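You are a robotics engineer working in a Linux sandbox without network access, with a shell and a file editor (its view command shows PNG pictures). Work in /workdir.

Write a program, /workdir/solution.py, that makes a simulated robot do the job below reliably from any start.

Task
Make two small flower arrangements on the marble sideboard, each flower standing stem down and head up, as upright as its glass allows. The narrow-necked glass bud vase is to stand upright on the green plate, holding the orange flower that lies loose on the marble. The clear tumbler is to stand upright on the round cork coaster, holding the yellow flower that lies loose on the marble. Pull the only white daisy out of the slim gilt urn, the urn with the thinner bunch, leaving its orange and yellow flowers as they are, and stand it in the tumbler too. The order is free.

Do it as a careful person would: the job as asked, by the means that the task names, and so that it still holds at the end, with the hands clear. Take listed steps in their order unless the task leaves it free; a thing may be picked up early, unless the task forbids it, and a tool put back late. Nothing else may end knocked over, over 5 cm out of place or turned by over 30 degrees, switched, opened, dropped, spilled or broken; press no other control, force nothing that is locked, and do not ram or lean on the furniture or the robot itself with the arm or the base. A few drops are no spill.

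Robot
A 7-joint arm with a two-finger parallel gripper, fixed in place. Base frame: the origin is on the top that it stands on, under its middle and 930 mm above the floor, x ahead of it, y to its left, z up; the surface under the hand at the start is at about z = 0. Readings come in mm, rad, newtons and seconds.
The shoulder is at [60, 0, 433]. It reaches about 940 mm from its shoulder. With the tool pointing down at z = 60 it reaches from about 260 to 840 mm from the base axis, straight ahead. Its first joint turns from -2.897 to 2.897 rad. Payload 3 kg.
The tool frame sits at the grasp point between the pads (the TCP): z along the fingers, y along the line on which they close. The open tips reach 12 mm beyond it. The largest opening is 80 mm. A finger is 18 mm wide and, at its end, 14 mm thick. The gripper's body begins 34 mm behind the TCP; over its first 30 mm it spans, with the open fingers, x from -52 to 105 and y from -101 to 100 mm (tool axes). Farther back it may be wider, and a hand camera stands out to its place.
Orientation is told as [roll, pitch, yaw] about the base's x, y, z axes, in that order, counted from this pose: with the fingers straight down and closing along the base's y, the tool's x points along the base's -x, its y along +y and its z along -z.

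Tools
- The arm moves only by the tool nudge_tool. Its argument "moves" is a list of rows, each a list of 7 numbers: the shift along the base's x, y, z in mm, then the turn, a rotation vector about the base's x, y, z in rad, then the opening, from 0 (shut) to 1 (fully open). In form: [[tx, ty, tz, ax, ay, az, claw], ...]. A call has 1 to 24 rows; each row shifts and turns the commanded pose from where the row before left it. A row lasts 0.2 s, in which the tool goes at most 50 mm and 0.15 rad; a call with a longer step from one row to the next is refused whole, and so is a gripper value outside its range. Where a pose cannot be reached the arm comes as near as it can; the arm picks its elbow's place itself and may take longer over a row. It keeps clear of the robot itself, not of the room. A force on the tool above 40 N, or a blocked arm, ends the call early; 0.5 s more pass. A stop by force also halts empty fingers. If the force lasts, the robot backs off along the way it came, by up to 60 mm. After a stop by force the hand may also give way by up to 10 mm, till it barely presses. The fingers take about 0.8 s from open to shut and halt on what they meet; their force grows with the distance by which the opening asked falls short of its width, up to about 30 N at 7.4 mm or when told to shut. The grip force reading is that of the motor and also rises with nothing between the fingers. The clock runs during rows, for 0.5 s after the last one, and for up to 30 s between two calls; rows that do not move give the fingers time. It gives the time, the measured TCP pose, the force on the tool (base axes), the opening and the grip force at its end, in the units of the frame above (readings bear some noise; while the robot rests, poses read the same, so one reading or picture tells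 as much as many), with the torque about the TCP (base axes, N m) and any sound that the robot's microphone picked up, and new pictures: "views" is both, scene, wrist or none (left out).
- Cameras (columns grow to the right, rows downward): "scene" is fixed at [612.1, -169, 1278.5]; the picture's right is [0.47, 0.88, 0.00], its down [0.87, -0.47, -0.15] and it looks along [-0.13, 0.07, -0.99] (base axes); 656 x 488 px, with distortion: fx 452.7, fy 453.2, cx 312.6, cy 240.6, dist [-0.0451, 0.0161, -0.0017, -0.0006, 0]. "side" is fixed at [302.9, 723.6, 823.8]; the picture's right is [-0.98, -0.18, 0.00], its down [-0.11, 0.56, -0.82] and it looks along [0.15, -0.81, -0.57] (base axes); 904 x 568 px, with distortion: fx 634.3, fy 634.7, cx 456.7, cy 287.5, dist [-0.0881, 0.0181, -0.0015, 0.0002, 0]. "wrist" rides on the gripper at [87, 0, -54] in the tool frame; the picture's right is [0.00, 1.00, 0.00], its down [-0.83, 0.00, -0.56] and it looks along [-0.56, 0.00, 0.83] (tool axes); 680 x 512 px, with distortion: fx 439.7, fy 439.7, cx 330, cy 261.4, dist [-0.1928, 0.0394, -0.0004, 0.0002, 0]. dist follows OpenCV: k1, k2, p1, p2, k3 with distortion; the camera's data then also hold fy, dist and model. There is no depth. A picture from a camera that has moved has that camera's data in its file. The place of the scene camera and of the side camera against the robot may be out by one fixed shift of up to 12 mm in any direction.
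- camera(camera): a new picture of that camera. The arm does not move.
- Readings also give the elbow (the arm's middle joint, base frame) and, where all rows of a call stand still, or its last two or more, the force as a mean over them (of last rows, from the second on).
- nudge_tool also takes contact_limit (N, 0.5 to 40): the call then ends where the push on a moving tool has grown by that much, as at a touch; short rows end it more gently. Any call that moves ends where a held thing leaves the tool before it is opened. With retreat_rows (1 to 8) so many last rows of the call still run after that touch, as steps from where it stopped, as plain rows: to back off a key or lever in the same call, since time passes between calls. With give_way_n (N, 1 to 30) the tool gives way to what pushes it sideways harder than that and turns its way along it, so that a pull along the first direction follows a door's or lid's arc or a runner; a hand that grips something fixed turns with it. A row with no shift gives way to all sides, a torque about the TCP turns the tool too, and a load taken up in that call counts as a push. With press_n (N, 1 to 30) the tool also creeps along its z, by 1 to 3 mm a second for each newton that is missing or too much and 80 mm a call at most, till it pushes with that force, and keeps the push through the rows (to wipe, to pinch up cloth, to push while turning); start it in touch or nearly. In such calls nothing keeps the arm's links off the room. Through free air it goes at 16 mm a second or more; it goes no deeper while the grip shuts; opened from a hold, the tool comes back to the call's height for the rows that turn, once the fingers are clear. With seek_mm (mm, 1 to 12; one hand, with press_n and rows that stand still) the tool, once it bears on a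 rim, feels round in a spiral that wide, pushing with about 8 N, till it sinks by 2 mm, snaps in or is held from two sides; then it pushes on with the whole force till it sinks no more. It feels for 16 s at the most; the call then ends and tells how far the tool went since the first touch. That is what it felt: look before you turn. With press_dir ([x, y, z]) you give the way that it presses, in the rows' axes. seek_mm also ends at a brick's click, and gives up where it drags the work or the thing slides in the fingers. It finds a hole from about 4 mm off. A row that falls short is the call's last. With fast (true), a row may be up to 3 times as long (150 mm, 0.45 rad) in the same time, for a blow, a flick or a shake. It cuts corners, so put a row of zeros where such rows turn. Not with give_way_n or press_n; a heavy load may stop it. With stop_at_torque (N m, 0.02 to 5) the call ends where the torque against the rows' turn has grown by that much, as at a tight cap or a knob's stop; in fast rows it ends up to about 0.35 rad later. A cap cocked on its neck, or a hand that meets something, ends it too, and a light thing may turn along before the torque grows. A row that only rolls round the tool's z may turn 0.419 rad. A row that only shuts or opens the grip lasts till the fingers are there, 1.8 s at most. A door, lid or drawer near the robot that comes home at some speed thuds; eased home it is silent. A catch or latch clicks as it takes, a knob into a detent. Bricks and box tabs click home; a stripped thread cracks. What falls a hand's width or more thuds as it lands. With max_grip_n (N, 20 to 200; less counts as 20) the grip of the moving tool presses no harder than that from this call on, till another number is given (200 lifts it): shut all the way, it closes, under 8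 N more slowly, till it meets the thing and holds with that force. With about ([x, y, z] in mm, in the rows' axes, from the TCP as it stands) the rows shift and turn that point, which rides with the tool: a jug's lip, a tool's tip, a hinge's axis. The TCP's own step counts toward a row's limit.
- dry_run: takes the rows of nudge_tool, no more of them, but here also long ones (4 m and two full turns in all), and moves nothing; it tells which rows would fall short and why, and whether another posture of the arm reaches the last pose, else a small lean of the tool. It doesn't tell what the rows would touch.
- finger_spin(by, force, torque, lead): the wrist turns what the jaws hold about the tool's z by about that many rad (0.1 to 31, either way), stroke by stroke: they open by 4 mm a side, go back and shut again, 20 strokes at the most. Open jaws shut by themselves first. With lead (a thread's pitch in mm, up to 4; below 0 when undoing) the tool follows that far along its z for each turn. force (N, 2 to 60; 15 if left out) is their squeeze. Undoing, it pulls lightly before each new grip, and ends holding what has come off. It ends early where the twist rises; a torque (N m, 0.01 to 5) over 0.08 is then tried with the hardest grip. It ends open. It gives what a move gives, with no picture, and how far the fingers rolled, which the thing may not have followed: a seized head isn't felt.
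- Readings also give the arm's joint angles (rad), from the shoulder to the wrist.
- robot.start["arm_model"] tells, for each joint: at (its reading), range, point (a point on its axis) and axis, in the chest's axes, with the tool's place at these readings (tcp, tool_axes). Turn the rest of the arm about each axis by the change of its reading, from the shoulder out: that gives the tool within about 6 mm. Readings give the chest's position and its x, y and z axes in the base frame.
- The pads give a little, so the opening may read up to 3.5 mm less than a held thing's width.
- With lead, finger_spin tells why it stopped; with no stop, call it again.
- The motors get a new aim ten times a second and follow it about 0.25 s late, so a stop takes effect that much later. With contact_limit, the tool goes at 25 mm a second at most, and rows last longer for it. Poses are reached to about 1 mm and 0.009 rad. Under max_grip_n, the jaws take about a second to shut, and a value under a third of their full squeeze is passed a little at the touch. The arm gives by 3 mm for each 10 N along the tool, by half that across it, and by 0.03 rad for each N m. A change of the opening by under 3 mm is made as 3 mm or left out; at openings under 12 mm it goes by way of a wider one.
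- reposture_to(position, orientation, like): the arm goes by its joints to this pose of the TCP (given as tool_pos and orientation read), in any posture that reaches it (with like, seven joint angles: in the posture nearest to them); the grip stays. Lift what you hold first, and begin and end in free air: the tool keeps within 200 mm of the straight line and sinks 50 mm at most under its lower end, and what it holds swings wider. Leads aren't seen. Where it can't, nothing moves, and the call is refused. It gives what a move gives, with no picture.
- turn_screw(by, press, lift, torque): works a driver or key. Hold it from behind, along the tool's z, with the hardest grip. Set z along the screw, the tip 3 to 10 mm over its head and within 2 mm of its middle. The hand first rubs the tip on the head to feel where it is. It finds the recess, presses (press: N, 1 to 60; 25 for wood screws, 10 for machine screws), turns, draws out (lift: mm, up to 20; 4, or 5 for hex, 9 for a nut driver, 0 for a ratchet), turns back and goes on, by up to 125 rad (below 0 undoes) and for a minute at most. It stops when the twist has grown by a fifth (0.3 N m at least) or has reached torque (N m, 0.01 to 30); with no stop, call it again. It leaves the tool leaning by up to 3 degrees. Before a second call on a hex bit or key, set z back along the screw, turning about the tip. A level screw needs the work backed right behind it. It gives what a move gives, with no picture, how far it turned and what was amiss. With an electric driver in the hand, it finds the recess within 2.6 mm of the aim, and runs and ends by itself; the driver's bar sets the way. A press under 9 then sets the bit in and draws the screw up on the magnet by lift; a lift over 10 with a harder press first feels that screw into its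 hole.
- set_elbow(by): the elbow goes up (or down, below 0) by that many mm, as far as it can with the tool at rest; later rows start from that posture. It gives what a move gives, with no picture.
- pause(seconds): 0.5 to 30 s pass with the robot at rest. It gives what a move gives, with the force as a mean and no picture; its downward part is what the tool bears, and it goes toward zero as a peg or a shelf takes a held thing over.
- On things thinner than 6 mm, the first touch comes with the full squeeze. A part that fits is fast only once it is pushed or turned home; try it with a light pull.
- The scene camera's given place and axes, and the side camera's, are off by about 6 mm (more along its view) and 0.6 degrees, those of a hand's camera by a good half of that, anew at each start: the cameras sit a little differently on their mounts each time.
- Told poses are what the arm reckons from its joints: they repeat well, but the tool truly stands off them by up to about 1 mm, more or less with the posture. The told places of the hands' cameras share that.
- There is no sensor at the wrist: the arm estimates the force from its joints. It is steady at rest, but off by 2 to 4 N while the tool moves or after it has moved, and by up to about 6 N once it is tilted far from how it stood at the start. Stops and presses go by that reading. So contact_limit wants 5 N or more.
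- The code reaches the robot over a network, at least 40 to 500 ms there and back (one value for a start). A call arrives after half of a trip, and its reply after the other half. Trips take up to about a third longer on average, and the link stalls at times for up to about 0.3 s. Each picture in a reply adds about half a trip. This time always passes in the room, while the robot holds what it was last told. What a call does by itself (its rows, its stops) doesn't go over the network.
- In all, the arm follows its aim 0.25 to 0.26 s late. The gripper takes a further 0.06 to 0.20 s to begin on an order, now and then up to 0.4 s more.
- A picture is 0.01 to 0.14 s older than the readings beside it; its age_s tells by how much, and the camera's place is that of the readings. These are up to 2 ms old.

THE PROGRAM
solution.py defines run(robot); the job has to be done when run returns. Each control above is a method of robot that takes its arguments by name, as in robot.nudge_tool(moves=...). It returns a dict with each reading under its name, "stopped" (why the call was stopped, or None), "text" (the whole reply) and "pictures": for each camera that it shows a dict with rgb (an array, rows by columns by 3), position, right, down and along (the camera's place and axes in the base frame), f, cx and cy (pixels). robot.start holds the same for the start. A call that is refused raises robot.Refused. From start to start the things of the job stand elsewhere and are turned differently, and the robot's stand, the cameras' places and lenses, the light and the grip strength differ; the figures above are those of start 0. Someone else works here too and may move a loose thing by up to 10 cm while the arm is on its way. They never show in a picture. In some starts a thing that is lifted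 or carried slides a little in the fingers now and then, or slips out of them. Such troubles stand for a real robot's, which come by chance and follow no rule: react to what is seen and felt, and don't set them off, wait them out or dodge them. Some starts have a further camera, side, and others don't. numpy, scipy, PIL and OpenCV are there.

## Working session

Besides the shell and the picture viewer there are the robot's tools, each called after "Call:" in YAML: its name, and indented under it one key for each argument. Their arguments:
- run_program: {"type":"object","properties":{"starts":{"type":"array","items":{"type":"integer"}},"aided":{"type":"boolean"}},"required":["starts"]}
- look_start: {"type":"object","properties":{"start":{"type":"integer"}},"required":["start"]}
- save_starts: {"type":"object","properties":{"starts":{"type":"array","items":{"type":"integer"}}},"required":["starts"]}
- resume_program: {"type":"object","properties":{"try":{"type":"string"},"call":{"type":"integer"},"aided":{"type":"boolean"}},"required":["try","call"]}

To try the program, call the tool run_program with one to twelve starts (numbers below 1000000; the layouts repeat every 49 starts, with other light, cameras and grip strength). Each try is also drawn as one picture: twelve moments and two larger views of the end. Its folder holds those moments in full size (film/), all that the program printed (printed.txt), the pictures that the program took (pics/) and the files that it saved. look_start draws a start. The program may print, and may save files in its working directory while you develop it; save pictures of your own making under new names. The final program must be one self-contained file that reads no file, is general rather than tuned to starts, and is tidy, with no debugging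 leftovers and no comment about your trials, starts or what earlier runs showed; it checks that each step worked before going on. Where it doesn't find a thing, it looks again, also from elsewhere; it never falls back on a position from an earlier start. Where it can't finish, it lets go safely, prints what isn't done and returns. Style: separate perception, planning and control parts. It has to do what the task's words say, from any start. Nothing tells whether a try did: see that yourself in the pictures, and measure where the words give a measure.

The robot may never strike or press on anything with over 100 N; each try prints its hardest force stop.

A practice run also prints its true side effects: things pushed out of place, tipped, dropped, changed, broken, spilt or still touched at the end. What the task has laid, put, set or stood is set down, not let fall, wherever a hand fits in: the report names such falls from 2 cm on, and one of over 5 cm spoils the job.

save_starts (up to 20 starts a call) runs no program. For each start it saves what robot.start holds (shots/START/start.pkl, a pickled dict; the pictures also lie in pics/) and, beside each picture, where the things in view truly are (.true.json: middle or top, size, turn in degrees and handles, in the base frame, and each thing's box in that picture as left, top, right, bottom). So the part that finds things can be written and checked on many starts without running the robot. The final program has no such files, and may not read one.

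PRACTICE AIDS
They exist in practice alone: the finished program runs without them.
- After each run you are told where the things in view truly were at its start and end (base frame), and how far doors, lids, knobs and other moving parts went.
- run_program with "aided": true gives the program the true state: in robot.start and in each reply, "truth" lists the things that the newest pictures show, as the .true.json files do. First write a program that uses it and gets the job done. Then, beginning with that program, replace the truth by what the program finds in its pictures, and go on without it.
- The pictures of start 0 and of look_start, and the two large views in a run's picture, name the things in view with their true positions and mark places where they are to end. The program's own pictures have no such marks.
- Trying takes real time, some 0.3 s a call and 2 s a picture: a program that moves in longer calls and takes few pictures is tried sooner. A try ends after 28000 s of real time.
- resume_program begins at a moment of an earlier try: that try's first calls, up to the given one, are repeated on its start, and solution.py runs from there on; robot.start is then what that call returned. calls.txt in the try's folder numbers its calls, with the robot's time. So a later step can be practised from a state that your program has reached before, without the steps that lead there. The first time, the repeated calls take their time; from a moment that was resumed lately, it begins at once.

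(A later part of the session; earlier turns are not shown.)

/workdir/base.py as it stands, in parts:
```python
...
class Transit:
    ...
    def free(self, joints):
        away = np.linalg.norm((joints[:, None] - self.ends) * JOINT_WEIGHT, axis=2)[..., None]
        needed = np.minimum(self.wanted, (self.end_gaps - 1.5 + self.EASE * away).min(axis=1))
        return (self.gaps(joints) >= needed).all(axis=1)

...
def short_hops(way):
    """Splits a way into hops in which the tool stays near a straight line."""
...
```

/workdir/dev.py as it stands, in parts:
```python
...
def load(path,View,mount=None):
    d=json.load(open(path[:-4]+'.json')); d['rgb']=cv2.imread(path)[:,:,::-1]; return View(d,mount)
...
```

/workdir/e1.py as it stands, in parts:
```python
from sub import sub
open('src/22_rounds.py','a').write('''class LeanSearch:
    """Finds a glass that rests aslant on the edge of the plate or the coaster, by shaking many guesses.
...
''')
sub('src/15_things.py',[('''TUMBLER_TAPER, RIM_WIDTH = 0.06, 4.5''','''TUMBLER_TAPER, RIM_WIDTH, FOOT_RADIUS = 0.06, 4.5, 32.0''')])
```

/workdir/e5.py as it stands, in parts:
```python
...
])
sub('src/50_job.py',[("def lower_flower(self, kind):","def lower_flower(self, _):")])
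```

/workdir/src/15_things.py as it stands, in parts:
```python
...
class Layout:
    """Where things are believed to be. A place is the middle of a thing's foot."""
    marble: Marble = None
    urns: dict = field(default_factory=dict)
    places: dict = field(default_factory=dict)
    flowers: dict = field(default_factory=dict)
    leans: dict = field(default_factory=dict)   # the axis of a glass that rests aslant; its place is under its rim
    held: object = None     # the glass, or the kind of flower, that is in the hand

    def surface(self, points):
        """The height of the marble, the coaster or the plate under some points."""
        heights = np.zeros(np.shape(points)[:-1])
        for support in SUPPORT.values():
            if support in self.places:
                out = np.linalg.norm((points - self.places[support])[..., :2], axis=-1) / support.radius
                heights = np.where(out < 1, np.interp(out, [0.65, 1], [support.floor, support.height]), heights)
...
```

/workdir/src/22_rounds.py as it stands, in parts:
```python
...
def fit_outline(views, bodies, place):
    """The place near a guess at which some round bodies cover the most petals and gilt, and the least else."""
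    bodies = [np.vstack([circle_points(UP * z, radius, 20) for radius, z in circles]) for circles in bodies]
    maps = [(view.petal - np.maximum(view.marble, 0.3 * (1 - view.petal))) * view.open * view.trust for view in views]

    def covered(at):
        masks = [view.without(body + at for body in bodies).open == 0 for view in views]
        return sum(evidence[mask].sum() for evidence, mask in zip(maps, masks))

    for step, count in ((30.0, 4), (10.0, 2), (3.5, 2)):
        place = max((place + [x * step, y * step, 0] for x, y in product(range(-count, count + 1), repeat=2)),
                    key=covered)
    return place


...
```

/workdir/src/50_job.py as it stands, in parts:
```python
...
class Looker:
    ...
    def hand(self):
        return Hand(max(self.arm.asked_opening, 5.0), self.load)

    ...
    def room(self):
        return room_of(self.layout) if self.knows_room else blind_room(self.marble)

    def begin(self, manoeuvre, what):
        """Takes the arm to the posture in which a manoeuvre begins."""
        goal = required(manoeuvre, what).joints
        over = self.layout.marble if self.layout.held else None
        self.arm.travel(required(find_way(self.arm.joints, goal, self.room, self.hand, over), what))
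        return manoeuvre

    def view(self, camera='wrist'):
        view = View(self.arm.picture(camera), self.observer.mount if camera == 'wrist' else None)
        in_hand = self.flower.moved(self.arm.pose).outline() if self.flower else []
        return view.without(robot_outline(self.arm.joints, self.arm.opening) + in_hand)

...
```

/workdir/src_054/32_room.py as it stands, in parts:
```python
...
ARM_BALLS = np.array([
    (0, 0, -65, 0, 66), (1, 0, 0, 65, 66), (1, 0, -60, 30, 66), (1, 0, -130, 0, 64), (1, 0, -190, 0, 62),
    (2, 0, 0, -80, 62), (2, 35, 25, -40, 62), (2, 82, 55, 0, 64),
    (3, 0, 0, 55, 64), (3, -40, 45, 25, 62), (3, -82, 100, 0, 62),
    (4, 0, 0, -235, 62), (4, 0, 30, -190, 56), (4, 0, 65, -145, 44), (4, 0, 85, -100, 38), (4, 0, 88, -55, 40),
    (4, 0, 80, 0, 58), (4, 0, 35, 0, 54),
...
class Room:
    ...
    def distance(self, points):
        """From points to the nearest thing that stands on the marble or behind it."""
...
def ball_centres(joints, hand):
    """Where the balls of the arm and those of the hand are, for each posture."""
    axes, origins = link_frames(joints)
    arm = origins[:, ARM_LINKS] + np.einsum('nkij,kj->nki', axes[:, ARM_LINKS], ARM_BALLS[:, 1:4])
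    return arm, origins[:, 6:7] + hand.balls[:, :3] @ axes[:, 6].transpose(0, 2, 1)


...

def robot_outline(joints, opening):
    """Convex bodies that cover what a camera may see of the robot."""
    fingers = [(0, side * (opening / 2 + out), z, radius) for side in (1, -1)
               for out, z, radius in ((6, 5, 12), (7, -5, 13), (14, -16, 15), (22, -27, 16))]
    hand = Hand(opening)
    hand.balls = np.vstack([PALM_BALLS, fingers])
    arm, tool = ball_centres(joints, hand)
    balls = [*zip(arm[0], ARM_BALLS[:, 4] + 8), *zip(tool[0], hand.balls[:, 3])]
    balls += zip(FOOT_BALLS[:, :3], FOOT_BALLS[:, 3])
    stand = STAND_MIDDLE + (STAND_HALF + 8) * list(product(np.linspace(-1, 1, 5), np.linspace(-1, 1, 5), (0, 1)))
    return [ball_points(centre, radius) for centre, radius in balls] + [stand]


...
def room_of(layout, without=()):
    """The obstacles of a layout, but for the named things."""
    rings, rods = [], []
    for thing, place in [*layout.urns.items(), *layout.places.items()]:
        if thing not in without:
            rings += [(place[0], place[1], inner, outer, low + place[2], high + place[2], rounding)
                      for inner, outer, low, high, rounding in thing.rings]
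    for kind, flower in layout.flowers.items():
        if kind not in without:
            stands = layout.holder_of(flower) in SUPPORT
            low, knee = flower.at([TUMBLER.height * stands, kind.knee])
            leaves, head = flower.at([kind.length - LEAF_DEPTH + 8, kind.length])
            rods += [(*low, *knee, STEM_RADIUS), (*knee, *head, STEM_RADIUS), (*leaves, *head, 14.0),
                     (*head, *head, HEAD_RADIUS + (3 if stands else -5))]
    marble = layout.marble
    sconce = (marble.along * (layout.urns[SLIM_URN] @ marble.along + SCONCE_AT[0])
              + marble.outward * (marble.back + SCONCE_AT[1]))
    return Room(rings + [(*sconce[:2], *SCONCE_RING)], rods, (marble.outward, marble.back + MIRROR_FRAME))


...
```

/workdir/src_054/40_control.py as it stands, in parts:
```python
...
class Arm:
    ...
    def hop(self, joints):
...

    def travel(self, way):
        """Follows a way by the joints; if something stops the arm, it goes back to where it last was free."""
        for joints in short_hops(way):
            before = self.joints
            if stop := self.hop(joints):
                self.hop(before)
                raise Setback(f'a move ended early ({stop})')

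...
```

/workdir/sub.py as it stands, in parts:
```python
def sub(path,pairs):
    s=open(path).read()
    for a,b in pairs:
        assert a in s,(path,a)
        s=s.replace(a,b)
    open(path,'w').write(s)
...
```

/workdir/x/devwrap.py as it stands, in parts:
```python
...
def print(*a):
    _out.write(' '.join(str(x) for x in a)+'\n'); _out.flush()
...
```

```bash
cd /workdir && cp -r src src_063b && python3 - <<'E'
from sub import sub
sub('src/22_rounds.py',[("""(view.petal - np.maximum(view.marble, 0.3 * (1 - view.petal))) * view.open * view.trust""","""(view.petal - 0.4) * view.open * view.trust""")])
sub('src/15_things.py',[("""    held: object = None ""","""    bumps: list = field(default_factory=list)   # balls, centre and radius, where the arm met something unforeseen
    held: object = None """)])
sub('src/32_room.py',[("""    rings, rods = [], []
    for thing, place in [*layout.urns""","""    rings, rods = [], [(*centre, *centre, radius) for centre, radius in layout.bumps]
    for thing, place in [*layout.urns"""),
('''def robot_outline(''','''def likely_contact(joints, room, hand):
    """A ball round that part of the arm or the hand which is the nearest to anything."""
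    centres = np.concatenate(ball_centres(joints, hand), axis=1)[0]
    radii = np.concatenate([ARM_BALLS[:, 4], hand.balls[:, 3]])
    nearest = np.argmin(room.distance(centres) - radii)
    return centres[nearest], radii[nearest] + 25


def robot_outline(''')])
sub('src/40_control.py',[('''    def travel(self, way):
        """Follows a way by the joints; if something stops the arm, it goes back to where it last was free."""
        for joints in short_hops(way):
            before = self.joints
            if stop := self.hop(joints):
''','''    def travel(self, way, on_bump):
        """Follows a way by the joints; if something stops the arm, it goes back to where it last was free."""
        for joints in short_hops(way):
            before = self.joints
            if stop := self.hop(joints):
                if 'held thing' not in stop:
                    on_bump()
''')])
sub('src/50_job.py',[("""self.hand, over), what))
        return manoeuvre
""",'''self.hand, over), what), self.note_bump)
        return manoeuvre

    def note_bump(self):
        """Keeps later ways off the place where the arm has just met something."""
        self.layout.bumps.append(likely_contact(self.arm.joints, self.room, self.hand))
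''')])
E
./build.sh; python3 unused.py; grep -n "travel" x/*.py src/*.py; cut -c1-200 runs/063_start154/dev.txt | grep -v "^   \[" | sed -n 1,400p | tail -150
```

```text
once: ['numpy']
{100: 263, 120: 0, 125: 0, 130: 0, 135: 0, 140: 0} 2736
x/e3.py:33:    def travel(s,m,room,hand,marble=None):
x/e3run.py:9:        e.travel(m,room_of(L),Hand(APPROACH_OPENING[g]))
x/e3run.py:26:        e.travel(m,room_of(L),Hand(STEM_OPENING)); e.tell('pre',[n],('wrist',))
x/e3run.py:32:        e.travel(m,room_of(L,[k]),Hand(5,flower_load(h)),L.marble)
x/e3run.py:46:    a.set_opening(80); e.travel(m,room_of(L),Hand()); e.tell('pre',[n],('wrist','side'))
x/e5run.py:11:    a.set_opening(30); e.travel(m,room_of(L),hand); e.tell('pre',[n],('wrist','side'))
x/e5run.py:28:      e.travel(m,room,Hand(5,flower_load(h))); e.tell('show',[n],('side',)); print(a.pose.tolist())
x/e6run.py:27:            e.travel(m,room_of(L,[DAISY]),hand,L.marble); first=False
x/job0.py:55:        s.arm.travel(way)
x/job1.py:13:        arm.travel(way); shot(f'lookout{k}','wrist')
src/40_control.py:81:    def travel(self, way, on_bump):
src/50_job.py:49:        self.arm.travel(required(find_way(self.arm.joints, goal, self.room, self.hand, over), what), self.note_bump)
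      spot cork coaster True [ 330.4 -617.6    0. ] err [-0.6  0.4]
      spot cork coaster True [ 330.4 -618.     0. ] err [-0.6  0. ]
      match white daisy tumbler 2 0.47 0.78 tilt 39.3 tip [29.7  7.4  0.2] true tilt 39 off [33.8  6.8  3.8]
pick_flower yellow flower t 211 cpu 18 mount [ 0.1 -3.6 -1.5  0.1  0.6 -0.2]
      match yellow flower None 2 0.89 0.77 tilt 84.8 tip [ 162.1 -346.3    2.5] true tilt 85 off [-0.1  0.2 -0.2]
      shows_flower True
      match yellow flower None 3 0.85 0.81 tilt 84.8 tip [ 162.1 -346.4    2.5] true tilt 85 off [-0.1  0.1 -0.2]
insert_flower yellow flower t 243 cpu 19 mount [ 0.1 -3.6 -1.5  0.1  0.6 -0.2]
      track [0. 0. 0. 0. 0.] 0.66 tilt 84.2 true tilt 84 off [-0.9 -0.4  0.8]
      spot tumbler True [ 335.  -612.4    6. ] err [-1.  -0.4]
      track [ 0.2 -0.1  0.1 -0.   1.9] 0.51 tilt 78.5 true tilt 78 off [-1.1 -0.4  1. ]
      track [ 0.  -0.1 -0.1 -0.   1.8] 0.39 tilt 3.0 true tilt 3 off [ 0.2  0.9 -0.1]
      track [ 0.  -0.  -0.  -0.   1.3] 0.38 tilt 3.1 true tilt 3 off [-0.1  0.2 -0.2]
      track [ 0.  -0.   0.  -0.   2.2] 0.38 tilt 3.1 true tilt 3 off [ 0.3  0.4 -0. ]
      touch True short 12.5 stopped in row 10: the force on the tool changed by as much as was asked; the commanded pose now lies on the row's line, as far along as the tool got [-3.3, 1.6, 0.5]
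      track [ 0.1 -0.   0.1  0.   1.2] 0.38 tilt 3.4 true tilt 3 off [-0.   1.1  0.1]
inspect tumbler t 287 cpu 23 mount [ 0.1 -3.6 -1.5  0.1  0.6 -0.2]
      spot tumbler True [ 336.2 -611.1    6. ] err [-0.8 -0.1]
      spot tumbler True [ 336. -611.    6.] err [-1. -0.]
      spot cork coaster True [ 331.  -617.4    0. ] err [-0.   0.6]
      spot cork coaster True [ 330.8 -617.7    0. ] err [-0.2  0.3]
      match white daisy tumbler 2 0.52 0.61 tilt 39.1 tip [29.   2.8  1. ] true tilt 39 off [-1.4 -9.1 -0.2]
      match yellow flower tumbler 2 0.43 0.69 tilt 38.4 tip [27.4  9.   0. ] true tilt 39 off [-2.2  0.3 -0.2]
pick_flower yellow flower t 299 cpu 24 mount [ 0.1 -3.6 -1.5  0.2  0.6 -0.2]
      begin a place to look from cost 3.2 posture off 0.02
      match yellow flower tumbler 2 0.44 0.62 tilt 37.9 tip [26.5  8.9  0. ] true tilt 39 off [-2.3  0.2  0.4]
      shows_flower True
      match yellow flower tumbler 3 0.41 0.71 tilt 38.6 tip [28.5  9.   0. ] true tilt 39 off [-1.5  0.5 -0.5]
insert_flower yellow flower t 327 cpu 27 mount [ 0.1 -3.6 -1.5  0.2  0.6 -0.2]
      track [0. 0. 0. 0. 0.] 0.55 tilt 38.2 true tilt 39 off [-1.1 -0.9 -0.1]
      spot tumbler True [ 336.2 -610.9    6. ] err [-0.8  0.1]
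      track [0. 0. 0. 0. 0.] 0.46 tilt 95.2 true tilt 96 off [-0.8  0.6 -1.1]
      track [ 0.3 -0.1  0.1  0.  -2.8] 0.39 tilt 3.4 true tilt 3 off [-0.8 -1.1  1. ]
      track [ 0.1  0.   0.1  0.  -3.4] 0.40 tilt 3.3 true tilt 3 off [-0.7 -1.   0.5]
      track [ 0.3  0.   0.2  0.  -1.2] 0.40 tilt 2.9 true tilt 2 off [-0.5 -1.3  1.1]
      touch True short 14.1 stopped in row 8: the force on the tool changed by as much as was asked; the commanded pose now lies on the row's line, as far along as the tool got [-2.5, -0.5, 0.6]
      CHANGED tumbler [ 337. -611.   52.] -> [ 340. -606.   52.] 0
      track [ 0.3  0.1  0.3 -0.  -0.5] 0.40 tilt 3.4 true tilt 3 off [-0.6 -1.6  1.5]
inspect tumbler t 368 cpu 30 mount [ 0.1 -3.6 -1.5  0.2  0.6 -0.2]
      spot tumbler True [ 339.4 -606.5    6. ] err [-0.6 -0.5]
      spot tumbler True [ 339.1 -606.3    6. ] err [-0.9 -0.3]
      match white daisy tumbler 2 0.62 0.58 tilt 39.7 tip [30.6  5.   1.9] true tilt 40 off [34.   5.8  3.9]
      match yellow flower tumbler 2 0.59 0.96 tilt 3.6 tip [13.8 25.1  0. ] true tilt 3 off [0.3 0.5 0.3]
pick_glass tumbler t 380 cpu 31 mount [ 0.1 -3.6 -1.5  0.2  0.6 -0.2]
      begin a place to look from cost 5.8 posture off 0.02
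      spot cork coaster True [ 331.1 -617.2    0. ] err [-0.9 -0.2]
      spot tumbler True [ 339.1 -606.4    6. ] err [-0.9 -0.4]
      spot tumbler True [ 339.  -606.2    6. ] err [-1.  -0.2]
      match white daisy tumbler 2 0.65 0.60 tilt 41.0 tip [28.   4.6  7.2] true tilt 40 off [29.5  4.9  7.7]
      match yellow flower tumbler 2 0.59 0.96 tilt 3.7 tip [13.3 25.1  0. ] true tilt 3 off [-0.1  0.5  0.3]
Setback: no way was found to take the tumbler.
pick_glass tumbler t 404 cpu 33 mount [ 0.1 -3.6 -1.5  0.2  0.6 -0.2]
      begin a place to look from cost 5.9 posture off 0.04
      spot cork coaster True [ 331.  -617.2    0. ] err [-1.  -0.2]
      spot tumbler True [ 339.  -606.2    6. ] err [-1.  -0.2]
      spot tumbler True [ 339.1 -606.3    6. ] err [-0.9 -0.3]
      match white daisy tumbler 2 0.63 0.58 tilt 39.9 tip [30.   4.8  2.6] true tilt 40 off [33.2  5.9  4.5]
      match yellow flower tumbler 2 0.59 0.96 tilt 3.6 tip [13.7 25.1  0. ] true tilt 3 off [0.  0.6 0.3]
Setback: no way was found to take the tumbler.
pick_glass tumbler t 423 cpu 35 mount [ 0.1 -3.6 -1.5  0.2  0.6 -0.2]
      begin a place to look from cost 5.9 posture off 0.04
      spot cork coaster True [ 331.1 -617.2    0. ] err [-0.9 -0.2]
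      spot tumbler True [ 339.  -606.3    6. ] err [-1.  -0.3]
      spot tumbler True [ 339.  -606.4    6. ] err [-1.  -0.4]
      match white daisy tumbler 2 0.65 0.60 tilt 40.3 tip [27.7  4.2  5.5] true tilt 40 off [30.2  5.   6.8]
      match yellow flower tumbler 2 0.59 0.96 tilt 3.6 tip [13.4 25.   0. ] true tilt 3 off [-0.2  0.4  0.3]
Setback: no way was found to take the tumbler.
pick_glass tumbler t 443 cpu 37 mount [ 0.1 -3.6 -1.5  0.2  0.6 -0.2]
      begin a place to look from cost 5.9 posture off 0.01
      spot cork coaster True [ 331.2 -617.2    0. ] err [-0.8 -0.2]
      spot tumbler True [ 339.  -606.3    6. ] err [-1.  -0.3]
      spot tumbler True [ 339.1 -606.3    6. ] err [-0.9 -0.3]
      match white daisy tumbler 2 0.64 0.57 tilt 39.6 tip [30.7  5.   0.2] true tilt 40 off [34.3  6.1  2.5]
      match yellow flower tumbler 2 0.58 0.96 tilt 3.6 tip [13.3 25.   0. ] true tilt 3 off [-0.2  0.5  0.3]
Setback: no way was found to take the tumbler.
pick_glass tumbler t 466 cpu 39 mount [ 0.1 -3.6 -1.5  0.2  0.6 -0.2]
      begin a place to look from cost 5.9 posture off 0.04
      spot cork coaster True [ 331.2 -617.2    0. ] err [-0.8 -0.2]
      spot tumbler True [ 339.  -606.3    6. ] err [-1.  -0.3]
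      spot tumbler True [ 339.  -606.3    6. ] err [-1.  -0.3]
      match white daisy tumbler 2 0.65 0.59 tilt 40.6 tip [27.7  4.3  6.8] true tilt 40 off [29.7  5.1  7.7]
      match yellow flower tumbler 2 0.59 0.96 tilt 3.6 tip [13.7 25.   0. ] true tilt 3 off [-0.   0.4  0.3]
Setback: no way was found to take the tumbler.
inspect bud vase t 486 cpu 41 mount [ 0.1 -3.6 -1.6  0.2  0.6 -0.2]
      spot bud vase True [ 601.  -511.1    6. ] err [-0.  -0.1]
      spot bud vase True [ 600.9 -511.1    6. ] err [-0.1 -0.1]
      spot green plate True [ 602.7 -508.6    0. ] err [-0.3 -0.6]
      spot green plate True [ 602.8 -508.6    0. ] err [-0.2 -0.6]
pick_flower orange flower t 497 cpu 41 mount [ 0.1 -3.6 -1.6  0.2  0.6 -0.2]
      match orange flower None 2 0.91 0.64 tilt 84.8 tip [ 247.  -431.2    2.5] true tilt 85 off [-0.2  0.3 -0.2]
      shows_flower True
      match orange flower None 3 0.88 0.75 tilt 84.8 tip [ 247.1 -431.3    2.5] true tilt 85 off [-0.2  0.3 -0.2]
insert_flower orange flower t 532 cpu 43 mount [ 0.1 -3.6 -1.6  0.2  0.6 -0.2]
      track [0. 0. 0. 0. 0.] 0.66 tilt 84.9 true tilt 85 off [-0.2 -0.5 -0.2]
      spot bud vase True [ 600.8 -511.3    6. ] err [-0.2 -0.3]
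      track [ 0.   0.   0.  -0.   1.3] 0.52 tilt 90.3 true tilt 90 off [-0.2 -1.   0. ]
      track [ 0.  -0.1 -0.1 -0.   1.8] 0.46 tilt 0.2 true tilt 0 off [-0.9  0.3  0.2]
      track [ 0.  -0.1 -0.  -0.   0.7] 0.46 tilt 0.3 true tilt 0 off [-0.2 -0.5  0.2]
      track [ 0.  -0.1 -0.1 -0.   3.1] 0.45 tilt 0.5 true tilt 0 off [-0.8 -0.5 -0.4]
      touch True short 13.8 stopped in row 10: the force on the tool changed by as much as was asked; the commanded pose now lies on the row's line, as far along as the tool got [-1.1, 2.9, 0.5]
      track [-0. -0. -0. -0.  3.] 0.45 tilt 0.2 true tilt 0 off [-0.1 -1.2  0.2]
pick_glass tumbler t 573 cpu 47 mount [ 0.1 -3.6 -1.7  0.2  0.6 -0.2]
      begin a place to look from cost 6.1 posture off 0.03
      spot cork coaster True [ 331.1 -617.2    0. ] err [-0.9 -0.2]
      spot tumbler True [ 339.1 -606.4    6. ] err [-0.9 -0.4]
      spot tumbler True [ 339.2 -606.2    6. ] err [-0.8 -0.2]
      match white daisy tumbler 2 0.63 0.58 tilt 39.9 tip [29.4  4.6  2. ] true tilt 40 off [32.7  5.5  3.8]
      match yellow flower tumbler 2 0.58 0.96 tilt 3.6 tip [13.6 25.   0. ] true tilt 3 off [0.1 0.5 0.3]
Setback: no way was found to take the tumbler.
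pick_glass tumbler t 596 cpu 49 mount [ 0.1 -3.6 -1.7  0.2  0.6 -0.2]
      begin a place to look from cost 5.9 posture off 0.02
      spot cork coaster True [ 331.1 -617.2    0. ] err [-0.9 -0.2]
      spot tumbler True [ 339.1 -606.2    6. ] err [-0.9 -0.2]
      spot tumbler True [ 339.1 -606.2    6. ] err [-0.9 -0.2]
      match white daisy tumbler 2 0.63 0.58 tilt 39.8 tip [30.4  5.4  2.1] true tilt 40 off [33.7  6.   4. ]
      match yellow flower tumbler 2 0.58 0.96 tilt 3.5 tip [13.5 25.1  0. ] true tilt 3 off [-0.2  0.5  0.3]
Setback: no way was found to take the tumbler.
pick_glass tumbler t 616 cpu 50 mount [ 0.1 -3.6 -1.7  0.2  0.6 -0.2]
      begin a place to look from cost 5.9 posture off 0.02
      spot cork coaster True [ 331.1 -617.2    0. ] err [-0.9 -0.2]
      spot tumbler True [ 339.  -606.3    6. ] err [-1.  -0.3]
      spot tumbler True [ 339.2 -606.4    6. ] err [-0.8 -0.4]
      match white daisy tumbler 2 0.66 0.60 tilt 41.1 tip [27.7  4.2  8.4] true tilt 40 off [29.   5.   8.6]
      match yellow flower tumbler 2 0.58 0.96 tilt 3.6 tip [13.5 25.1  0. ] true tilt 3 off [0.1 0.4 0.3]
Setback: no way was found to take the tumbler.
pick_glass tumbler t 636 cpu 52 mount [ 0.1 -3.6 -1.7  0.2  0.6 -0.2]
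      begin a place to look from cost 5.9 posture off 0.02
      spot cork coaster True [ 331.  -617.1    0. ] err [-1.  -0.1]
      spot tumbler True [ 339.2 -606.4    6. ] err [-0.8 -0.4]
      spot tumbler True [ 339.1 -606.4    6. ] err [-0.9 -0.4]
      match white daisy tumbler 2 0.64 0.57 tilt 39.5 tip [30.2  4.9  0.5] true tilt 40 off [34.   5.8  2.8]
      match yellow flower tumbler 2 0.59 0.96 tilt 3.6 tip [13.2 25.3  0. ] true tilt 3 off [-0.1  0.5  0.3]
Setback: no way was found to take the tumbler.
pick_glass tumbler t 656 cpu 54 mount [ 0.1 -3.6 -1.7  0.2  0.6 -0.2]
      begin a place to look from cost 5.9 posture off 0.02
      spot cork coaster True [ 331.  -617.1    0. ] err [-1.  -0.1]
      spot tumbler True [ 339.2 -606.3    6. ] err [-0.8 -0.3]
      spot tumbler True [ 339.2 -606.2    6. ] err [-0.8 -0.2]
      match white daisy tumbler 2 0.66 0.60 tilt 41.3 tip [27.6  4.5  9.1] true tilt 40 off [28.8  5.   9. ]
      match yellow flower tumbler 2 0.58 0.96 tilt 3.6 tip [13.8 25.   0. ] true tilt 3 off [0.1 0.6 0.3]
Setback: no way was found to take the tumbler.
inspect bud vase t 676 cpu 56 mount [ 0.1 -3.6 -1.7  0.2  0.6 -0.2]
      spot bud vase True [ 600.8 -511.3    6. ] err [-0.2 -0.3]
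      spot bud vase True [ 600.7 -511.2    6. ] err [-0.3 -0.2]
      spot green plate True [ 602.9 -508.9    0. ] err [-0.1 -0.9]
      spot green plate True [ 602.6 -508.6    0. ] err [-0.4 -0.6]
      match orange flower bud vase 2 0.78 0.96 tilt 1.8 tip [ 0.7 -0.1  0. ] true tilt 2 off [-1.  -0.3 -0.6]
go_to_lookout  t 689 cpu 57 mount [ 0.1 -3.6 -1.7  0.2  0.6 -0.3]
Not done: the tumbler does not stand upright on the cork coaster.
END t 693.1
```

```bash
cd /workdir && cat > t78.py <<'E'
import pickle,glob,numpy as np
np.set_printoptions(precision=1,suppress=True,linewidth=200)
for r in sorted(glob.glob('runs/05[2-4]_start*')+glob.glob('runs/06[03]_start*')):
    try: L=pickle.load(open(r+'/log.pkl','rb'))
    except: continue
    t=c=None; ev=[]; first=None
    for e in L:
        for th in e['things']:
            if th['name']=='coaster': c=np.array(th.get('centre',th.get('top')),float)
            if th['name']=='tumbler' and 'centre' in th:
                n=np.array(th['centre'],float)
                if t is not None and abs(n[2]-52)<1.5 and abs(t[2]-52)<1.5 and np.hypot(*(n-t)[:2])>1.5: ev.append((e['label'].split('<')[-1],e['held'] and e['held'][:5],round(np.hypot(*(n-t)[:2]),1)))
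                if first is None and abs(n[2]-52)<1.5 and e['held'] is None: first=n
                t=n
    if first is not None: print(r[5:],'first',round(np.hypot(*(first-c)[:2]),1),'last',round(np.hypot(*(t-c)[:2]),1),*ev)
E
python3 t78.py; sed -n 200,410p src/36_moves.py
```

```text
052_start14 first 2.0 last 2.0
053_start118 first 1.4 last 2.2 ('seat_flower', 'yello', np.float64(3.0))
053_start119 first 1.0 last 3.2 ('seat_flower', 'yello', np.float64(4.0))
053_start120 first 1.4 last 2.2 ('seat_flower', 'yello', np.float64(4.1))
053_start121 first 7.6 last 7.6
053_start122 first 2.2 last 1.0 ('seat_flower', 'yello', np.float64(2.0))
053_start123 first 2.0 last 3.2 ('seat_flower', 'yello', np.float64(5.1))
053_start124 first 1.4 last 3.2 ('seat_flower', 'yello', np.float64(2.8))
053_start125 first 43.3 last 4.5 ('seat_flower', 'yello', np.float64(3.6))
053_start126 first 5.1 last 7.2 ('seat_flower', 'yello', np.float64(5.1))
053_start127 first 1.4 last 3.6 ('seat_flower', 'yello', np.float64(2.2))
053_start128 first 1.4 last 3.6 ('seat_flower', 'yello', np.float64(4.1))
053_start129 first 1.0 last 1.4
054_start130 first 4.5 last 3.6 ('seat_flower', 'yello', np.float64(2.2))
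054_start131 first 1.4 last 2.2 ('seat_flower', 'yello', np.float64(2.2))
054_start132 first 1.4 last 0.0
054_start133 first 1.4 last 2.2 ('seat_flower', 'yello', np.float64(3.0))
054_start134 first 4.5 last 7.2 ('seat_flower', 'yello', np.float64(2.8))
054_start135 first 1.4 last 0.0
054_start136 first 1.0 last 4.1 ('steer', 'white', np.float64(2.2)) ('seat_flower', 'yello', np.float64(4.2))
054_start137 first 1.0 last 2.0 ('seat_flower', 'yello', np.float64(3.0))
054_start138 first 2.8 last 3.6 ('seat_flower', 'yello', np.float64(4.1))
054_start139 first 3.2 last 3.0 ('seat_flower', 'yello', np.float64(2.8))
054_start140 first 2.0 last 4.5 ('seat_flower', 'yello', np.float64(2.8))
054_start141 first 2.0 last 2.2 ('seat_flower', 'yello', np.float64(3.6))
060_start142 first 2.2 last 2.2 ('seat_flower', 'yello', np.float64(4.0))
060_start144 first 1.0 last 1.0
060_start145 first 1.0 last 2.2 ('seat_flower', 'yello', np.float64(2.0))
063_start146 first 1.4 last 5.0 ('seat_flower', 'yello', np.float64(6.4))
063_start147 first 1.4 last 12.2 ('seat_flower', 'yello', np.float64(2.8)) ('locate', None, np.float64(8.2)) ('seat_flower', 'yello', np.float64(4.2))
063_start148 first 1.4 last 2.8 ('seat_flower', 'yello', np.float64(4.2))
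063_start149 first 1.0 last 4.1 ('seat_flower', 'yello', np.float64(4.0))
063_start150 first 2.8 last 3.2
063_start152 first 1.4 last 5.1 ('seat_flower', 'white', np.float64(2.2)) ('seat_flower', 'yello', np.float64(2.2))
063_start153 first 1.4 last 3.6 ('seat_flower', 'yello', np.float64(2.2))
063_start154 first 5.0 last 13.6 ('seat_flower', 'yello', np.float64(5.8))
063_start155 first 1.0 last 3.0 ('seat_flower', 'yello', np.float64(4.0))
063_start156 first 2.2 last 3.2 ('seat_flower', 'yello', np.float64(2.2)) ('seat_flower', 'yello', np.float64(3.2))
063_start157 first 1.4 last 3.2 ('seat_flower', 'yello', np.float64(4.0))
         YELLOW: Seat(33.7, 0.055, (12.0, 20.0, 27.0)),
         DAISY: Seat(-30.5, 0.68, (-4.0, -25.0, -29.0))}
AS_PICKED = Flower.pointing(YELLOW, [-YELLOW.hold, 0, PAD_MIDDLE], heading(0), UP).frame


@dataclass
class Stance:
    """A flower as it is to stand, and the way from its glass's axis to the wall that it rests on."""
    flower: Flower
    out: np.ndarray
    cost: float = 0.0


def room_below(layout, pose):
    """How far the tips of the fingers, open for a stem, are above what is below them."""
    tips = to_base(pose, OPEN_TIPS)
    return (tips[:, 2] - layout.surface(tips)).min()


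def stem_picks(layout, flower, holds, pitches, sides=(1,), draws=(0.0,)):
    """Picks of a flower that lies, or leans in a glass, at some distances from its tip.

    On side 1 the camera is towards the head. A lying flower may be drawn back along its stem as it is lifted.
    Legs: before the stem, at it, and two by which the flower comes free of the marble or the glass.
    """
    glass = layout.holder_of(flower)
    room, hand = room_of(layout, [flower.kind]), Hand(STEM_OPENING, near_top=glass is None)
    rolls = wrap(AROUND) if glass else np.radians(np.arange(-72, 73, 12))
    options = []
    for hold, side in product(holds, sides):
        stem = unit(flower.at(hold + 1) - flower.at(hold))
        square = tool_axes(-np.cross(stem, np.cross(UP, stem)), np.cross(stem, UP) * side)
        for pitch, roll, drawn in product(pitches, rolls, draws[:1] if glass else draws):
            axes = turn(stem, roll) @ turn(square[:, 1], -pitch) @ square
            grip = pinch(axes, flower.at(hold))
            raised = max(2.0 - room_below(layout, grip), 0.0)
            if raised > 5.0:
                continue
            grip = shifted(grip, -axes[:, 2] * raised)
            full = Hand(5.0, NO_LOAD if glass else flower_load(flower.in_frame(grip)), near_top=True)
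            loose = shifted(grip, flower.axis * 22 + UP * 6 if glass else UP * 35 - heading(bearing(stem)) * drawn)
            free = shifted(loose, UP * (glass.depth if glass else 35))
            legs = [Leg(shifted(grip, -axes[:, 2] * 70), room, hand), Leg(grip, room, hand),
                    Leg(loose, room, hand), Leg(free, room, full)]
            cost = 12 * pitch ** 2 + (1 if glass else 8) * roll ** 2 + raised / 3 + drawn / 100
            options.append(Manoeuvre(legs, cost + np.sqrt((flower.kind.hold - hold) / 10)))
    return options


def urn_picks(layout, daisy):
    """Picks of the daisy's stem from over the middle of the bunch, with the camera on top.

    Legs: before the stem, at it, drawn out of the holder, above the bunch.
    """
    room, hand = room_of(layout, [DAISY]), Hand(STEM_OPENING)
    options = []
    for aside in np.radians([0, 8, -8, 16, -16, 25, -25]):
        azimuth = bearing(daisy.frame[:3, 0]) + aside
        for pitch in np.radians([30, 34, 38, 42]):
            along = leaning(azimuth, np.pi / 2 - pitch)
            grip = pinch(tool_axes(along, np.cross(along, daisy.upper_axis)), daisy.at(DAISY_HOLD_IN_URN))
            lifts = [HOLDER_TOP - HOLDER_FLOOR + 15, BUNCH_TOP - HOLDER_FLOOR + 25]
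            shifts = [UP * 14 - heading(azimuth) * 35, 0.0] + [UP * lift for lift in lifts]
            legs = [Leg(shifted(grip, shift), room, hand) for shift in shifts]
            options.append(Manoeuvre(legs, 3 * aside ** 2 + 6 * (pitch - np.radians(30))))
    return options


def plan_flower_pick(layout, flower, now, failed=()):
    """The best pick from which a flower can go into its glass: just below its head, which the camera then sees."""
    holds, pitches = (flower.kind.hold, flower.kind.hold - 10), np.radians([0, 10, -10, 20])
    in_urn = layout.holder_of(flower) is SLIM_URN
    picks = urn_picks(layout, flower) if in_urn else stem_picks(layout, flower, holds, pitches)
    return cheapest(shunning(picks, failed), now)


def realigned(poses, old, new):
    """Poses that were planned round one estimate of a flower, moved to another."""
    hold = old.at(old.kind.hold)
    matrix, shift = turn_between(old.upper_axis, new.upper_axis), new.at(new.kind.hold) - hold
    return [shifted(turned_about(pose, matrix, hold), shift) for pose in poses]


def pinched(held):
    """A flower in the tool frame, once the closing pads have turned and pushed its stem into their plane."""
    stem = held.upper_axis
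    between = held.head + stem * ((UP * PAD_MIDDLE - held.head) @ stem)
    motion = turned_about(np.eye(4), turn_between(stem, stem * [1, 0, 1]), between)
    return held.moved(shifted(motion, -between * [0, 1, 0]))


def crowding(layout, flower):
    """How unwelcome it is that a flower in the tumbler is so near to the other one, or to the vase."""
    low, cost = np.linspace(0, 100, 11), 0.0
    for other in (layout.flowers[kind] for kind in layout.kinds_in(TUMBLER)):
        stems = np.linalg.norm(flower.at(low)[:, None] - other.at(low), axis=-1).min()
        cost += 20 * max(1 - stems / 28, 0) ** 2 + 3 * (max(95 - level_gap(flower.head, other.head), 0) / 20) ** 2
    if layout.knows(VASE):
        cost += 6 * max(1 - level_gap(flower.head, layout.places[VASE]) / 260, 0) ** 2
    return cost + 4 * (not layout.marble.holds(flower.head, 60))


def stances(layout, held):
    """The ways in which a held flower may stand in its glass; the yellow one best with the pads square to the wall."""
    kind, glass, seat = held.kind, GLASS_FOR[held.kind], SEATS[held.kind]
    floor = layout.places[glass] + UP * glass.floor
    fingers = bearing(held.frame[2, :2])
    found = []
    for azimuth in AROUND:
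        out = heading(azimuth)
        tip, axis = floor + out * seat.tip_radius, -leaning(azimuth + np.pi, seat.lean)
        for spin in np.radians([0, 15, -15, 40, -40, 180, 165, -165, 140, -140]) if kind is YELLOW else [fingers]:
            flower = Flower.pointing(kind, tip, axis, heading(azimuth + spin - fingers))
            cost = crowding(layout, flower) if glass is TUMBLER else 0.0
            found.append(Stance(flower, out, cost + 14 * np.sin(spin) ** 2 * (kind is YELLOW)))
    return found


def insertion(layout, held, stance, rooms=None):
    """Legs: the tip above the glass, low in it, hovering over its floor, and at its place."""
    kind, seat = held.kind, SEATS[held.kind]
    room, open_room = rooms or insertion_rooms(layout, kind)
    down = stance.flower.frame @ np.linalg.inv(held.frame)
    above, low, hovering = (shifted(down, stance.out * (radius - seat.tip_radius) + UP * height)
                            for radius, height in zip(seat.way_in, (GLASS_FOR[kind].depth + 24, 14.0, HOVER)))
    full, upper = Hand(5.0, flower_load(held), True), Hand(5.0, flower_load(held, kind.hold))
    legs = [Leg(above, open_room, full), Leg(low, open_room, full), Leg(hovering, room, upper), Leg(down, room, upper)]
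    return Manoeuvre(legs, stance.cost, stance)


def insertion_rooms(layout, kind):
    return room_of(layout, [kind]), room_of(layout, [kind, GLASS_FOR[kind], PLATE, COASTER])


def retreats(layout, kind, pose):
    """Ways for the open hand to leave a flower; the yellow one back and down, from under a head that might sink."""
    room, hand, options = room_of(layout, [kind]), Hand(), []
    back = -pose[:3, 2]
    if kind is not YELLOW:
        clear = shifted(pose, back * 75)
        for rise in (130.0, 90.0, 50.0):
            legs = [Leg(stop, room, hand) for stop in (pose, clear, shifted(clear, UP * rise))]
            options.append(Manoeuvre(legs, (130 - rise) / 60))
        return options
    for sink in (45.0, 25.0, 0.0):
        clear = shifted(pose, heading(bearing(back)) * 75 - UP * sink)
        for aside in (0.0, 0.35, -0.35, 0.7, -0.7):
            for length in (140.0, 100.0, 60.0, 10.0):
                away = shifted(clear, heading(bearing(back) + aside) * length)
                legs = [Leg(stop, room, hand) for stop in (pose, clear, away, shifted(away, UP * (130 + sink)))]
                options.append(Manoeuvre(legs, 2 * aside ** 2 + (45 - sink) / 30 + (140 - length) / 50))
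    return options


def plan_insertion(layout, held, now):
    """The best way to stand a held flower in its glass and to get away; the daisy leaves room for the others."""
    def later(flowers):
        after = replace(layout, flowers=flowers)
        return sum(effort(after, kind, now) for kind in (YELLOW, ORANGE)) / 2 if held.kind is DAISY else 0.0

    def sequel(option):
        retreat = cheapest(retreats(layout, held.kind, option.poses[-1]), option.last_joints, stay=True)
        return retreat and replace(retreat, cost=retreat.cost + later({**layout.flowers, DAISY: option.note.flower}))
    rooms = insertion_rooms(layout, held.kind)
    options = [insertion(layout, held, stance, rooms) for stance in stances(layout, held)]
    count = len(AROUND) if held.kind is DAISY else 10
    return best_with_sequel(ranked(options, now, count), sequel, 0.3 + later(layout.flowers))


def effort(layout, kind, now):
    """What it will cost to pick up a marigold and to stand it in its glass, if that is yet to be done."""
    if not layout.knows(kind) or not layout.knows(GLASS_FOR[kind]) or layout.is_done(kind):
        return 0.0
    others = replace(layout, flowers={other: flower for other, flower in layout.flowers.items() if other is not kind})
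    plans = plan_flower_pick(layout, layout.flowers[kind], now), plan_insertion(others, Flower(kind, AS_PICKED), now)
    return sum(plan.cost if plan else 40.0 for plan in plans)


def lay_downs(layout, held):
    """Ways to lay a held flower on the bare marble. Legs: above its place, at it, the open hand risen."""
    room, full, empty = room_of(layout, [held.kind]), Hand(5.0, flower_load(held), near_top=True), Hand(STEM_OPENING)
    in_tool, span = tool_axes(held.head - held.tip, CLOSING * np.sign(held.axis[0])), norm(held.head - held.tip)
    options = []
    for tip in Chart.over(layout.marble, 90.0).points.reshape(-1, 3) + UP * STEM_RADIUS:
        for azimuth in AROUND[::3]:
            chord = heading(azimuth) * span + UP * (RESTING_HEAD - STEM_RADIUS)
            if layout.marble.holds([tip, tip + chord], 90).all():
                axes = tool_axes(chord, heading(azimuth - np.pi / 2)) @ in_tool.T
                down = make_pose(axes, tip - axes @ held.tip)
                down = shifted(down, UP * max(6.0 - room_below(layout, down), 0.0))
                above = shifted(down, UP * 70)
                options.append(Manoeuvre([Leg(above, room, full), Leg(down, room, full), Leg(above, room, empty)]))
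    return options


def plan_lay_down(layout, held, now):
    """The best way to lay a held flower down where it can be picked up well."""
    def pick(option):
        return plan_flower_pick(layout, held.moved(option.poses[1]), option.last_joints)
    return best_with_sequel(ranked(lay_downs(layout, held), now, 12), pick)


def plan_flower_rescue(layout, flower, now, failed):
    """The best pick of any sort from which a flower that rests in a tight place can be laid down elsewhere."""
    def lay_down(pick):
        return plan_lay_down(layout, flower.in_frame(pick.poses[1]), pick.last_joints)
    holds, pitches = np.linspace(50.0, flower.kind.hold, 6), np.radians(np.arange(-48, 49, 12))
    picks = stem_picks(layout, flower, holds, pitches, (1, -1), (0.0, 60.0))
    return best_with_sequel(ranked(shunning(picks, failed), now, 20), lay_down, 3.0)
```

```bash
cd /workdir && cut -c1-200 runs/063_start147/dev.txt | grep -v "^   \[" | sed -n 28,125p
```

```text
place_glass bud vase t 114 cpu 10 mount [ 2.1  2.6  4.1 -0.1 -0.1 -0. ]
      true in hand [-38.4   1.4  40.6] tilt 2
      lies_still True
      touch True short 14.2 stopped in row 15: the force on the tool changed by as much as was asked; the commanded pose now lies on the row's line, as far along as the tool got [2.1, 3.4, 1.2]
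      spot bud vase True [646.3  88.2   6. ] err [0.3 1.2]
inspect tumbler t 130 cpu 11 mount [ 2.1  2.6  4.1 -0.1 -0.1 -0. ]
      spot tumbler True [ 659.3 -155.6    6. ] err [-0.7  0.4]
      spot tumbler True [ 659.4 -155.7    6. ] err [-0.6  0.3]
      spot cork coaster True [ 659.8 -155.9    0. ] err [-0.2  0.1]
      spot cork coaster True [ 660.  -155.9    0. ] err [-0.   0.1]
pick_flower white daisy t 140 cpu 11 mount [ 2.1  2.6  4.4 -0.1 -0.1 -0. ]
      match white daisy slim urn 2 0.65 0.95 tilt 0.9 tip [-12.1   5.    0. ] true tilt 1 off [ 20.9 -19.3 -20.5]
      shows_flower True
      match white daisy slim urn 3 0.55 0.94 tilt 0.9 tip [-11.8   5.    0. ] true tilt 1 off [ 21.2 -19.3 -20.5]
insert_flower white daisy t 174 cpu 13 mount [ 2.1  2.6  4.4 -0.1 -0.1 -0. ]
      track [0. 0. 0. 0. 0.] 0.09 tilt 0.7 true tilt 1 off [ 21.1 -19.  -20.6]
      spot tumbler True [ 659.4 -155.8    6. ] err [-0.6  0.2]
      track [0. 0. 0. 0. 0.] 0.10 tilt 54.2 true tilt 54 off [30.2 13.5 11.1]
      track [0. 0. 0. 0. 0.] 0.09 tilt 39.0 true tilt 39 off [ 9.2 33.9  2.1]
      track [0. 0. 0. 0. 0.] 0.08 tilt 39.1 true tilt 39 off [ 9.6 33.4  1.5]
      track [0. 0. 0. 0. 0.] 0.11 tilt 39.1 true tilt 39 off [ 9.7 33.6  1.1]
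      track [0. 0. 0. 0. 0.] 0.09 tilt 38.8 true tilt 39 off [ 9.7 34.   1.9]
      track [0. 0. 0. 0. 0.] 0.08 tilt 39.0 true tilt 39 off [ 9.3 34.   1.2]
inspect tumbler t 211 cpu 15 mount [ 2.1  2.6  4.3 -0.1 -0.1 -0. ]
      spot tumbler True [ 659.7 -156.     6. ] err [-0.3  0. ]
      spot tumbler True [ 659.7 -155.7    6. ] err [-0.3  0.3]
      spot cork coaster True [ 660.7 -155.9    0. ] err [0.7 0.1]
      spot cork coaster True [ 660.5 -155.6    0. ] err [0.5 0.4]
      match white daisy tumbler 2 0.63 0.58 tilt 39.8 tip [ 8.7 30.8  0.3] true tilt 39 off [ 9.9 34.4  2.2]
pick_flower yellow flower t 223 cpu 16 mount [ 2.1  2.6  4.3 -0.1 -0.1 -0. ]
      begin a place to look from cost 2.6 posture off 0.25
      match yellow flower None 2 0.94 0.53 tilt 84.8 tip [360.5 -80.1   2.5] true tilt 85 off [ 0.2 -0.1 -0.2]
      shows_flower True
      match yellow flower None 3 0.90 0.66 tilt 84.8 tip [360.7 -80.    2.5] true tilt 85 off [ 0.2  0.  -0.2]
insert_flower yellow flower t 260 cpu 18 mount [ 2.1  2.6  4.3 -0.1 -0.1 -0. ]
      track [0. 0. 0. 0. 0.] 0.62 tilt 84.7 true tilt 85 off [0.5 0.2 0.4]
      spot tumbler True [ 659.6 -155.7    6. ] err [-0.4  0.3]
      track [-0.  -0.  -0.  -0.   1.6] 0.35 tilt 90.2 true tilt 90 off [-0.6  0.5  0.3]
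      track [-0.  -0.1 -0.  -0.   1.7] 0.38 tilt 3.2 true tilt 3 off [ 0.1  0.6 -0.4]
      track [ 0.  -0.1 -0.  -0.   1.8] 0.39 tilt 3.1 true tilt 3 off [-0.4  0.5 -0.1]
      track [ 0.  -0.1 -0.  -0.   1.7] 0.38 tilt 3.1 true tilt 3 off [-0.  -0.2  0.2]
      touch True short 13.0 stopped in row 8: the force on the tool changed by as much as was asked; the commanded pose now lies on the row's line, as far along as the tool got [-0.3, -2.1, 1.4]
      CHANGED tumbler [ 660. -156.   52.] -> [ 658. -154.   52.] 0
      track [ 0.  -0.1  0.1 -0.   3.6] 0.38 tilt 3.4 true tilt 3 off [-0.   0.6  0.4]
inspect tumbler t 314 cpu 23 mount [ 2.1  2.6  4.3 -0.1 -0.1 -0. ]
      CHANGED tumbler [ 658. -154.   52.] -> [ 660. -146.   52.] 0
      spot tumbler True [ 660.3 -145.1    6. ] err [0.3 0.9]
      spot tumbler True [ 660.  -145.4    6. ] err [0.  0.6]
      spot cork coaster True [ 659.8 -154.5    0. ] err [-0.2  1.5]
      spot cork coaster True [ 659.9 -155.1    0. ] err [-0.1  0.9]
      match white daisy tumbler 2 0.56 0.01 tilt 36.8 tip [ 10.4 -26.3   0. ] 
      match white daisy tumbler 3 0.47 0.29 tilt 46.1 tip [27.7 -7.8 19.2] true tilt 45 off [-6.3 -1.7  3.6]
      match white daisy tumbler 4 0.42 0.29 tilt 44.8 tip [ 25.6 -11.3  17.5] true tilt 45 off [-3.8  1.5  3.8]
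      match yellow flower tumbler 2 0.69 0.87 tilt 42.3 tip [ 22.4 -16.8  10.1] true tilt 45 off [-1.7 -1.2 -0.2]
Setback: not seen in the tumbler: white daisy.
search  t 341 cpu 28 mount [ 2.1  2.7  4.3 -0.1 -0.1 -0. ]
      match white daisy slim urn 3 0.64 0.00 tilt 0.9 tip [-28.1 -29.1   0. ] 
      match white daisy tumbler 3 0.21 0.08 tilt 27.3 tip [14.1 17.5  0. ] 
      match white daisy None 3 0.64 0.54 tilt 79.4 tip [ 810.9 -248.6    2.5] true tilt 79 off [28.4  0.8 22.6]
inspect tumbler t 360 cpu 30 mount [ 2.1  2.7  4.3 -0.1 -0.1 -0. ]
      spot tumbler True [ 660.1 -145.1    6. ] err [0.1 0.9]
      spot tumbler True [ 660.  -145.1    6. ] err [0.  0.9]
      spot cork coaster True [ 659.9 -155.     0. ] err [-0.1  1. ]
      spot cork coaster True [ 660.1 -155.2    0. ] err [0.1 0.8]
      match yellow flower tumbler 2 0.71 0.82 tilt 44.4 tip [ 30.  -11.2  13. ] true tilt 45 off [ 0.3 -0.  -0.2]
pick_flower white daisy t 374 cpu 30 mount [ 2.1  2.7  4.2 -0.1 -0.1 -0. ]
      match white daisy None 2 0.90 0.64 tilt 79.2 tip [ 810.3 -249.1    2.5] true tilt 79 off [27.7  0.6 22.9]
      begin take the white daisy cost 5.6 posture off 0.07
      shows_flower True
      match white daisy None 3 0.87 0.64 tilt 79.3 tip [ 810.3 -249.1    2.5] true tilt 79 off [27.7  0.4 22.8]
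insert_flower white daisy t 409 cpu 32 mount [ 2.1  2.7  4.2 -0.1 -0.1 -0. ]
      track [-0.1 -0.1 -0.   0.  -2.1] 0.38 tilt 79.0 true tilt 78 off [28.5  0.9 23.3]
      spot tumbler True [ 660.  -145.1    6. ] err [-0.   0.9]
      track [-0.2  0.1  0.1 -0.  -0.5] 0.37 tilt 91.3 true tilt 90 off [29.9  3.9 21.4]
      begin the tumbler cost 17.3 posture off 0.03
      track [-0.2  0.1  0.3  0.  -0.4] 0.34 tilt 38.9 true tilt 38 off [-36.8   0.5   1.9]
      track [-0.3  0.1  0.1 -0.  -0.9] 0.33 tilt 39.0 true tilt 38 off [-37.1   0.8   1.9]
      track [-0.1  0.1  0.5 -0.1 -0.8] 0.32 tilt 38.7 true tilt 38 off [-36.5   1.1   2. ]
      track [-0.3  0.1  0.2 -0.   0.9] 0.32 tilt 39.0 true tilt 38 off [-36.7   0.4   2. ]
inspect tumbler t 453 cpu 40 mount [ 2.1  2.7  4.3 -0.1 -0.1 -0. ]
      spot tumbler True [ 660.  -145.2    6. ] err [0.  0.8]
      spot tumbler True [ 660.  -145.2    6. ] err [0.  0.8]
      spot cork coaster True [ 659.4 -155.     0. ] err [-0.6  1. ]
      spot cork coaster True [ 659.8 -155.1    0. ] err [-0.2  0.9]
      match white daisy tumbler 2 0.67 0.49 tilt 38.5 tip [-29.6   0.4   0. ] true tilt 39 off [-35.4   1.1   4.7]
      match yellow flower tumbler 2 0.61 0.86 tilt 38.0 tip [29.8 -1.7  0. ] true tilt 39 off [-0.7  0.2  0.2]
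pick_flower yellow flower t 467 cpu 42 mount [ 2.1  2.7  4.3 -0.1 -0.1 -0. ]
      match yellow flower tumbler 2 0.67 0.75 tilt 37.5 tip [27.9 -2.9  0. ] true tilt 39 off [-1.5 -0.   0.8]
      shows_flower True
      match yellow flower tumbler 3 0.60 0.82 tilt 37.9 tip [29.6 -1.8  0. ] true tilt 39 off [-0.9 -0.   0.3]
insert_flower yellow flower t 501 cpu 44 mount [ 2.1  2.7  4.3 -0.1 -0.1 -0. ]
      track [0. 0. 0. 0. 0.] 0.66 tilt 38.3 true tilt 39 off [-0.3 -0.3  1. ]
      spot tumbler True [ 659.9 -145.1    6. ] err [-0.1  0.9]
      track [0. 0. 0. 0. 0.] 0.45 tilt 85.1 true tilt 86 off [-0.9  0.1  0.5]
      track [-0.2 -0.  -0.1 -0.   0.3] 0.32 tilt 2.9 true tilt 2 off [ 0.1 -0.5  1.4]
      track [-0.2 -0.  -0.1 -0.   0.4] 0.33 tilt 3.4 true tilt 3 off [-0.4 -0.   0.4]
      track [-0.3 -0.  -0.2 -0.   0.6] 0.33 tilt 2.9 true tilt 2 off [ 0.1 -0.1  0.5]
      track [-0.4 -0.  -0.2 -0.   0.6] 0.33 tilt 3.1 true tilt 2 off [ 0.2 -0.2  0.7]
```

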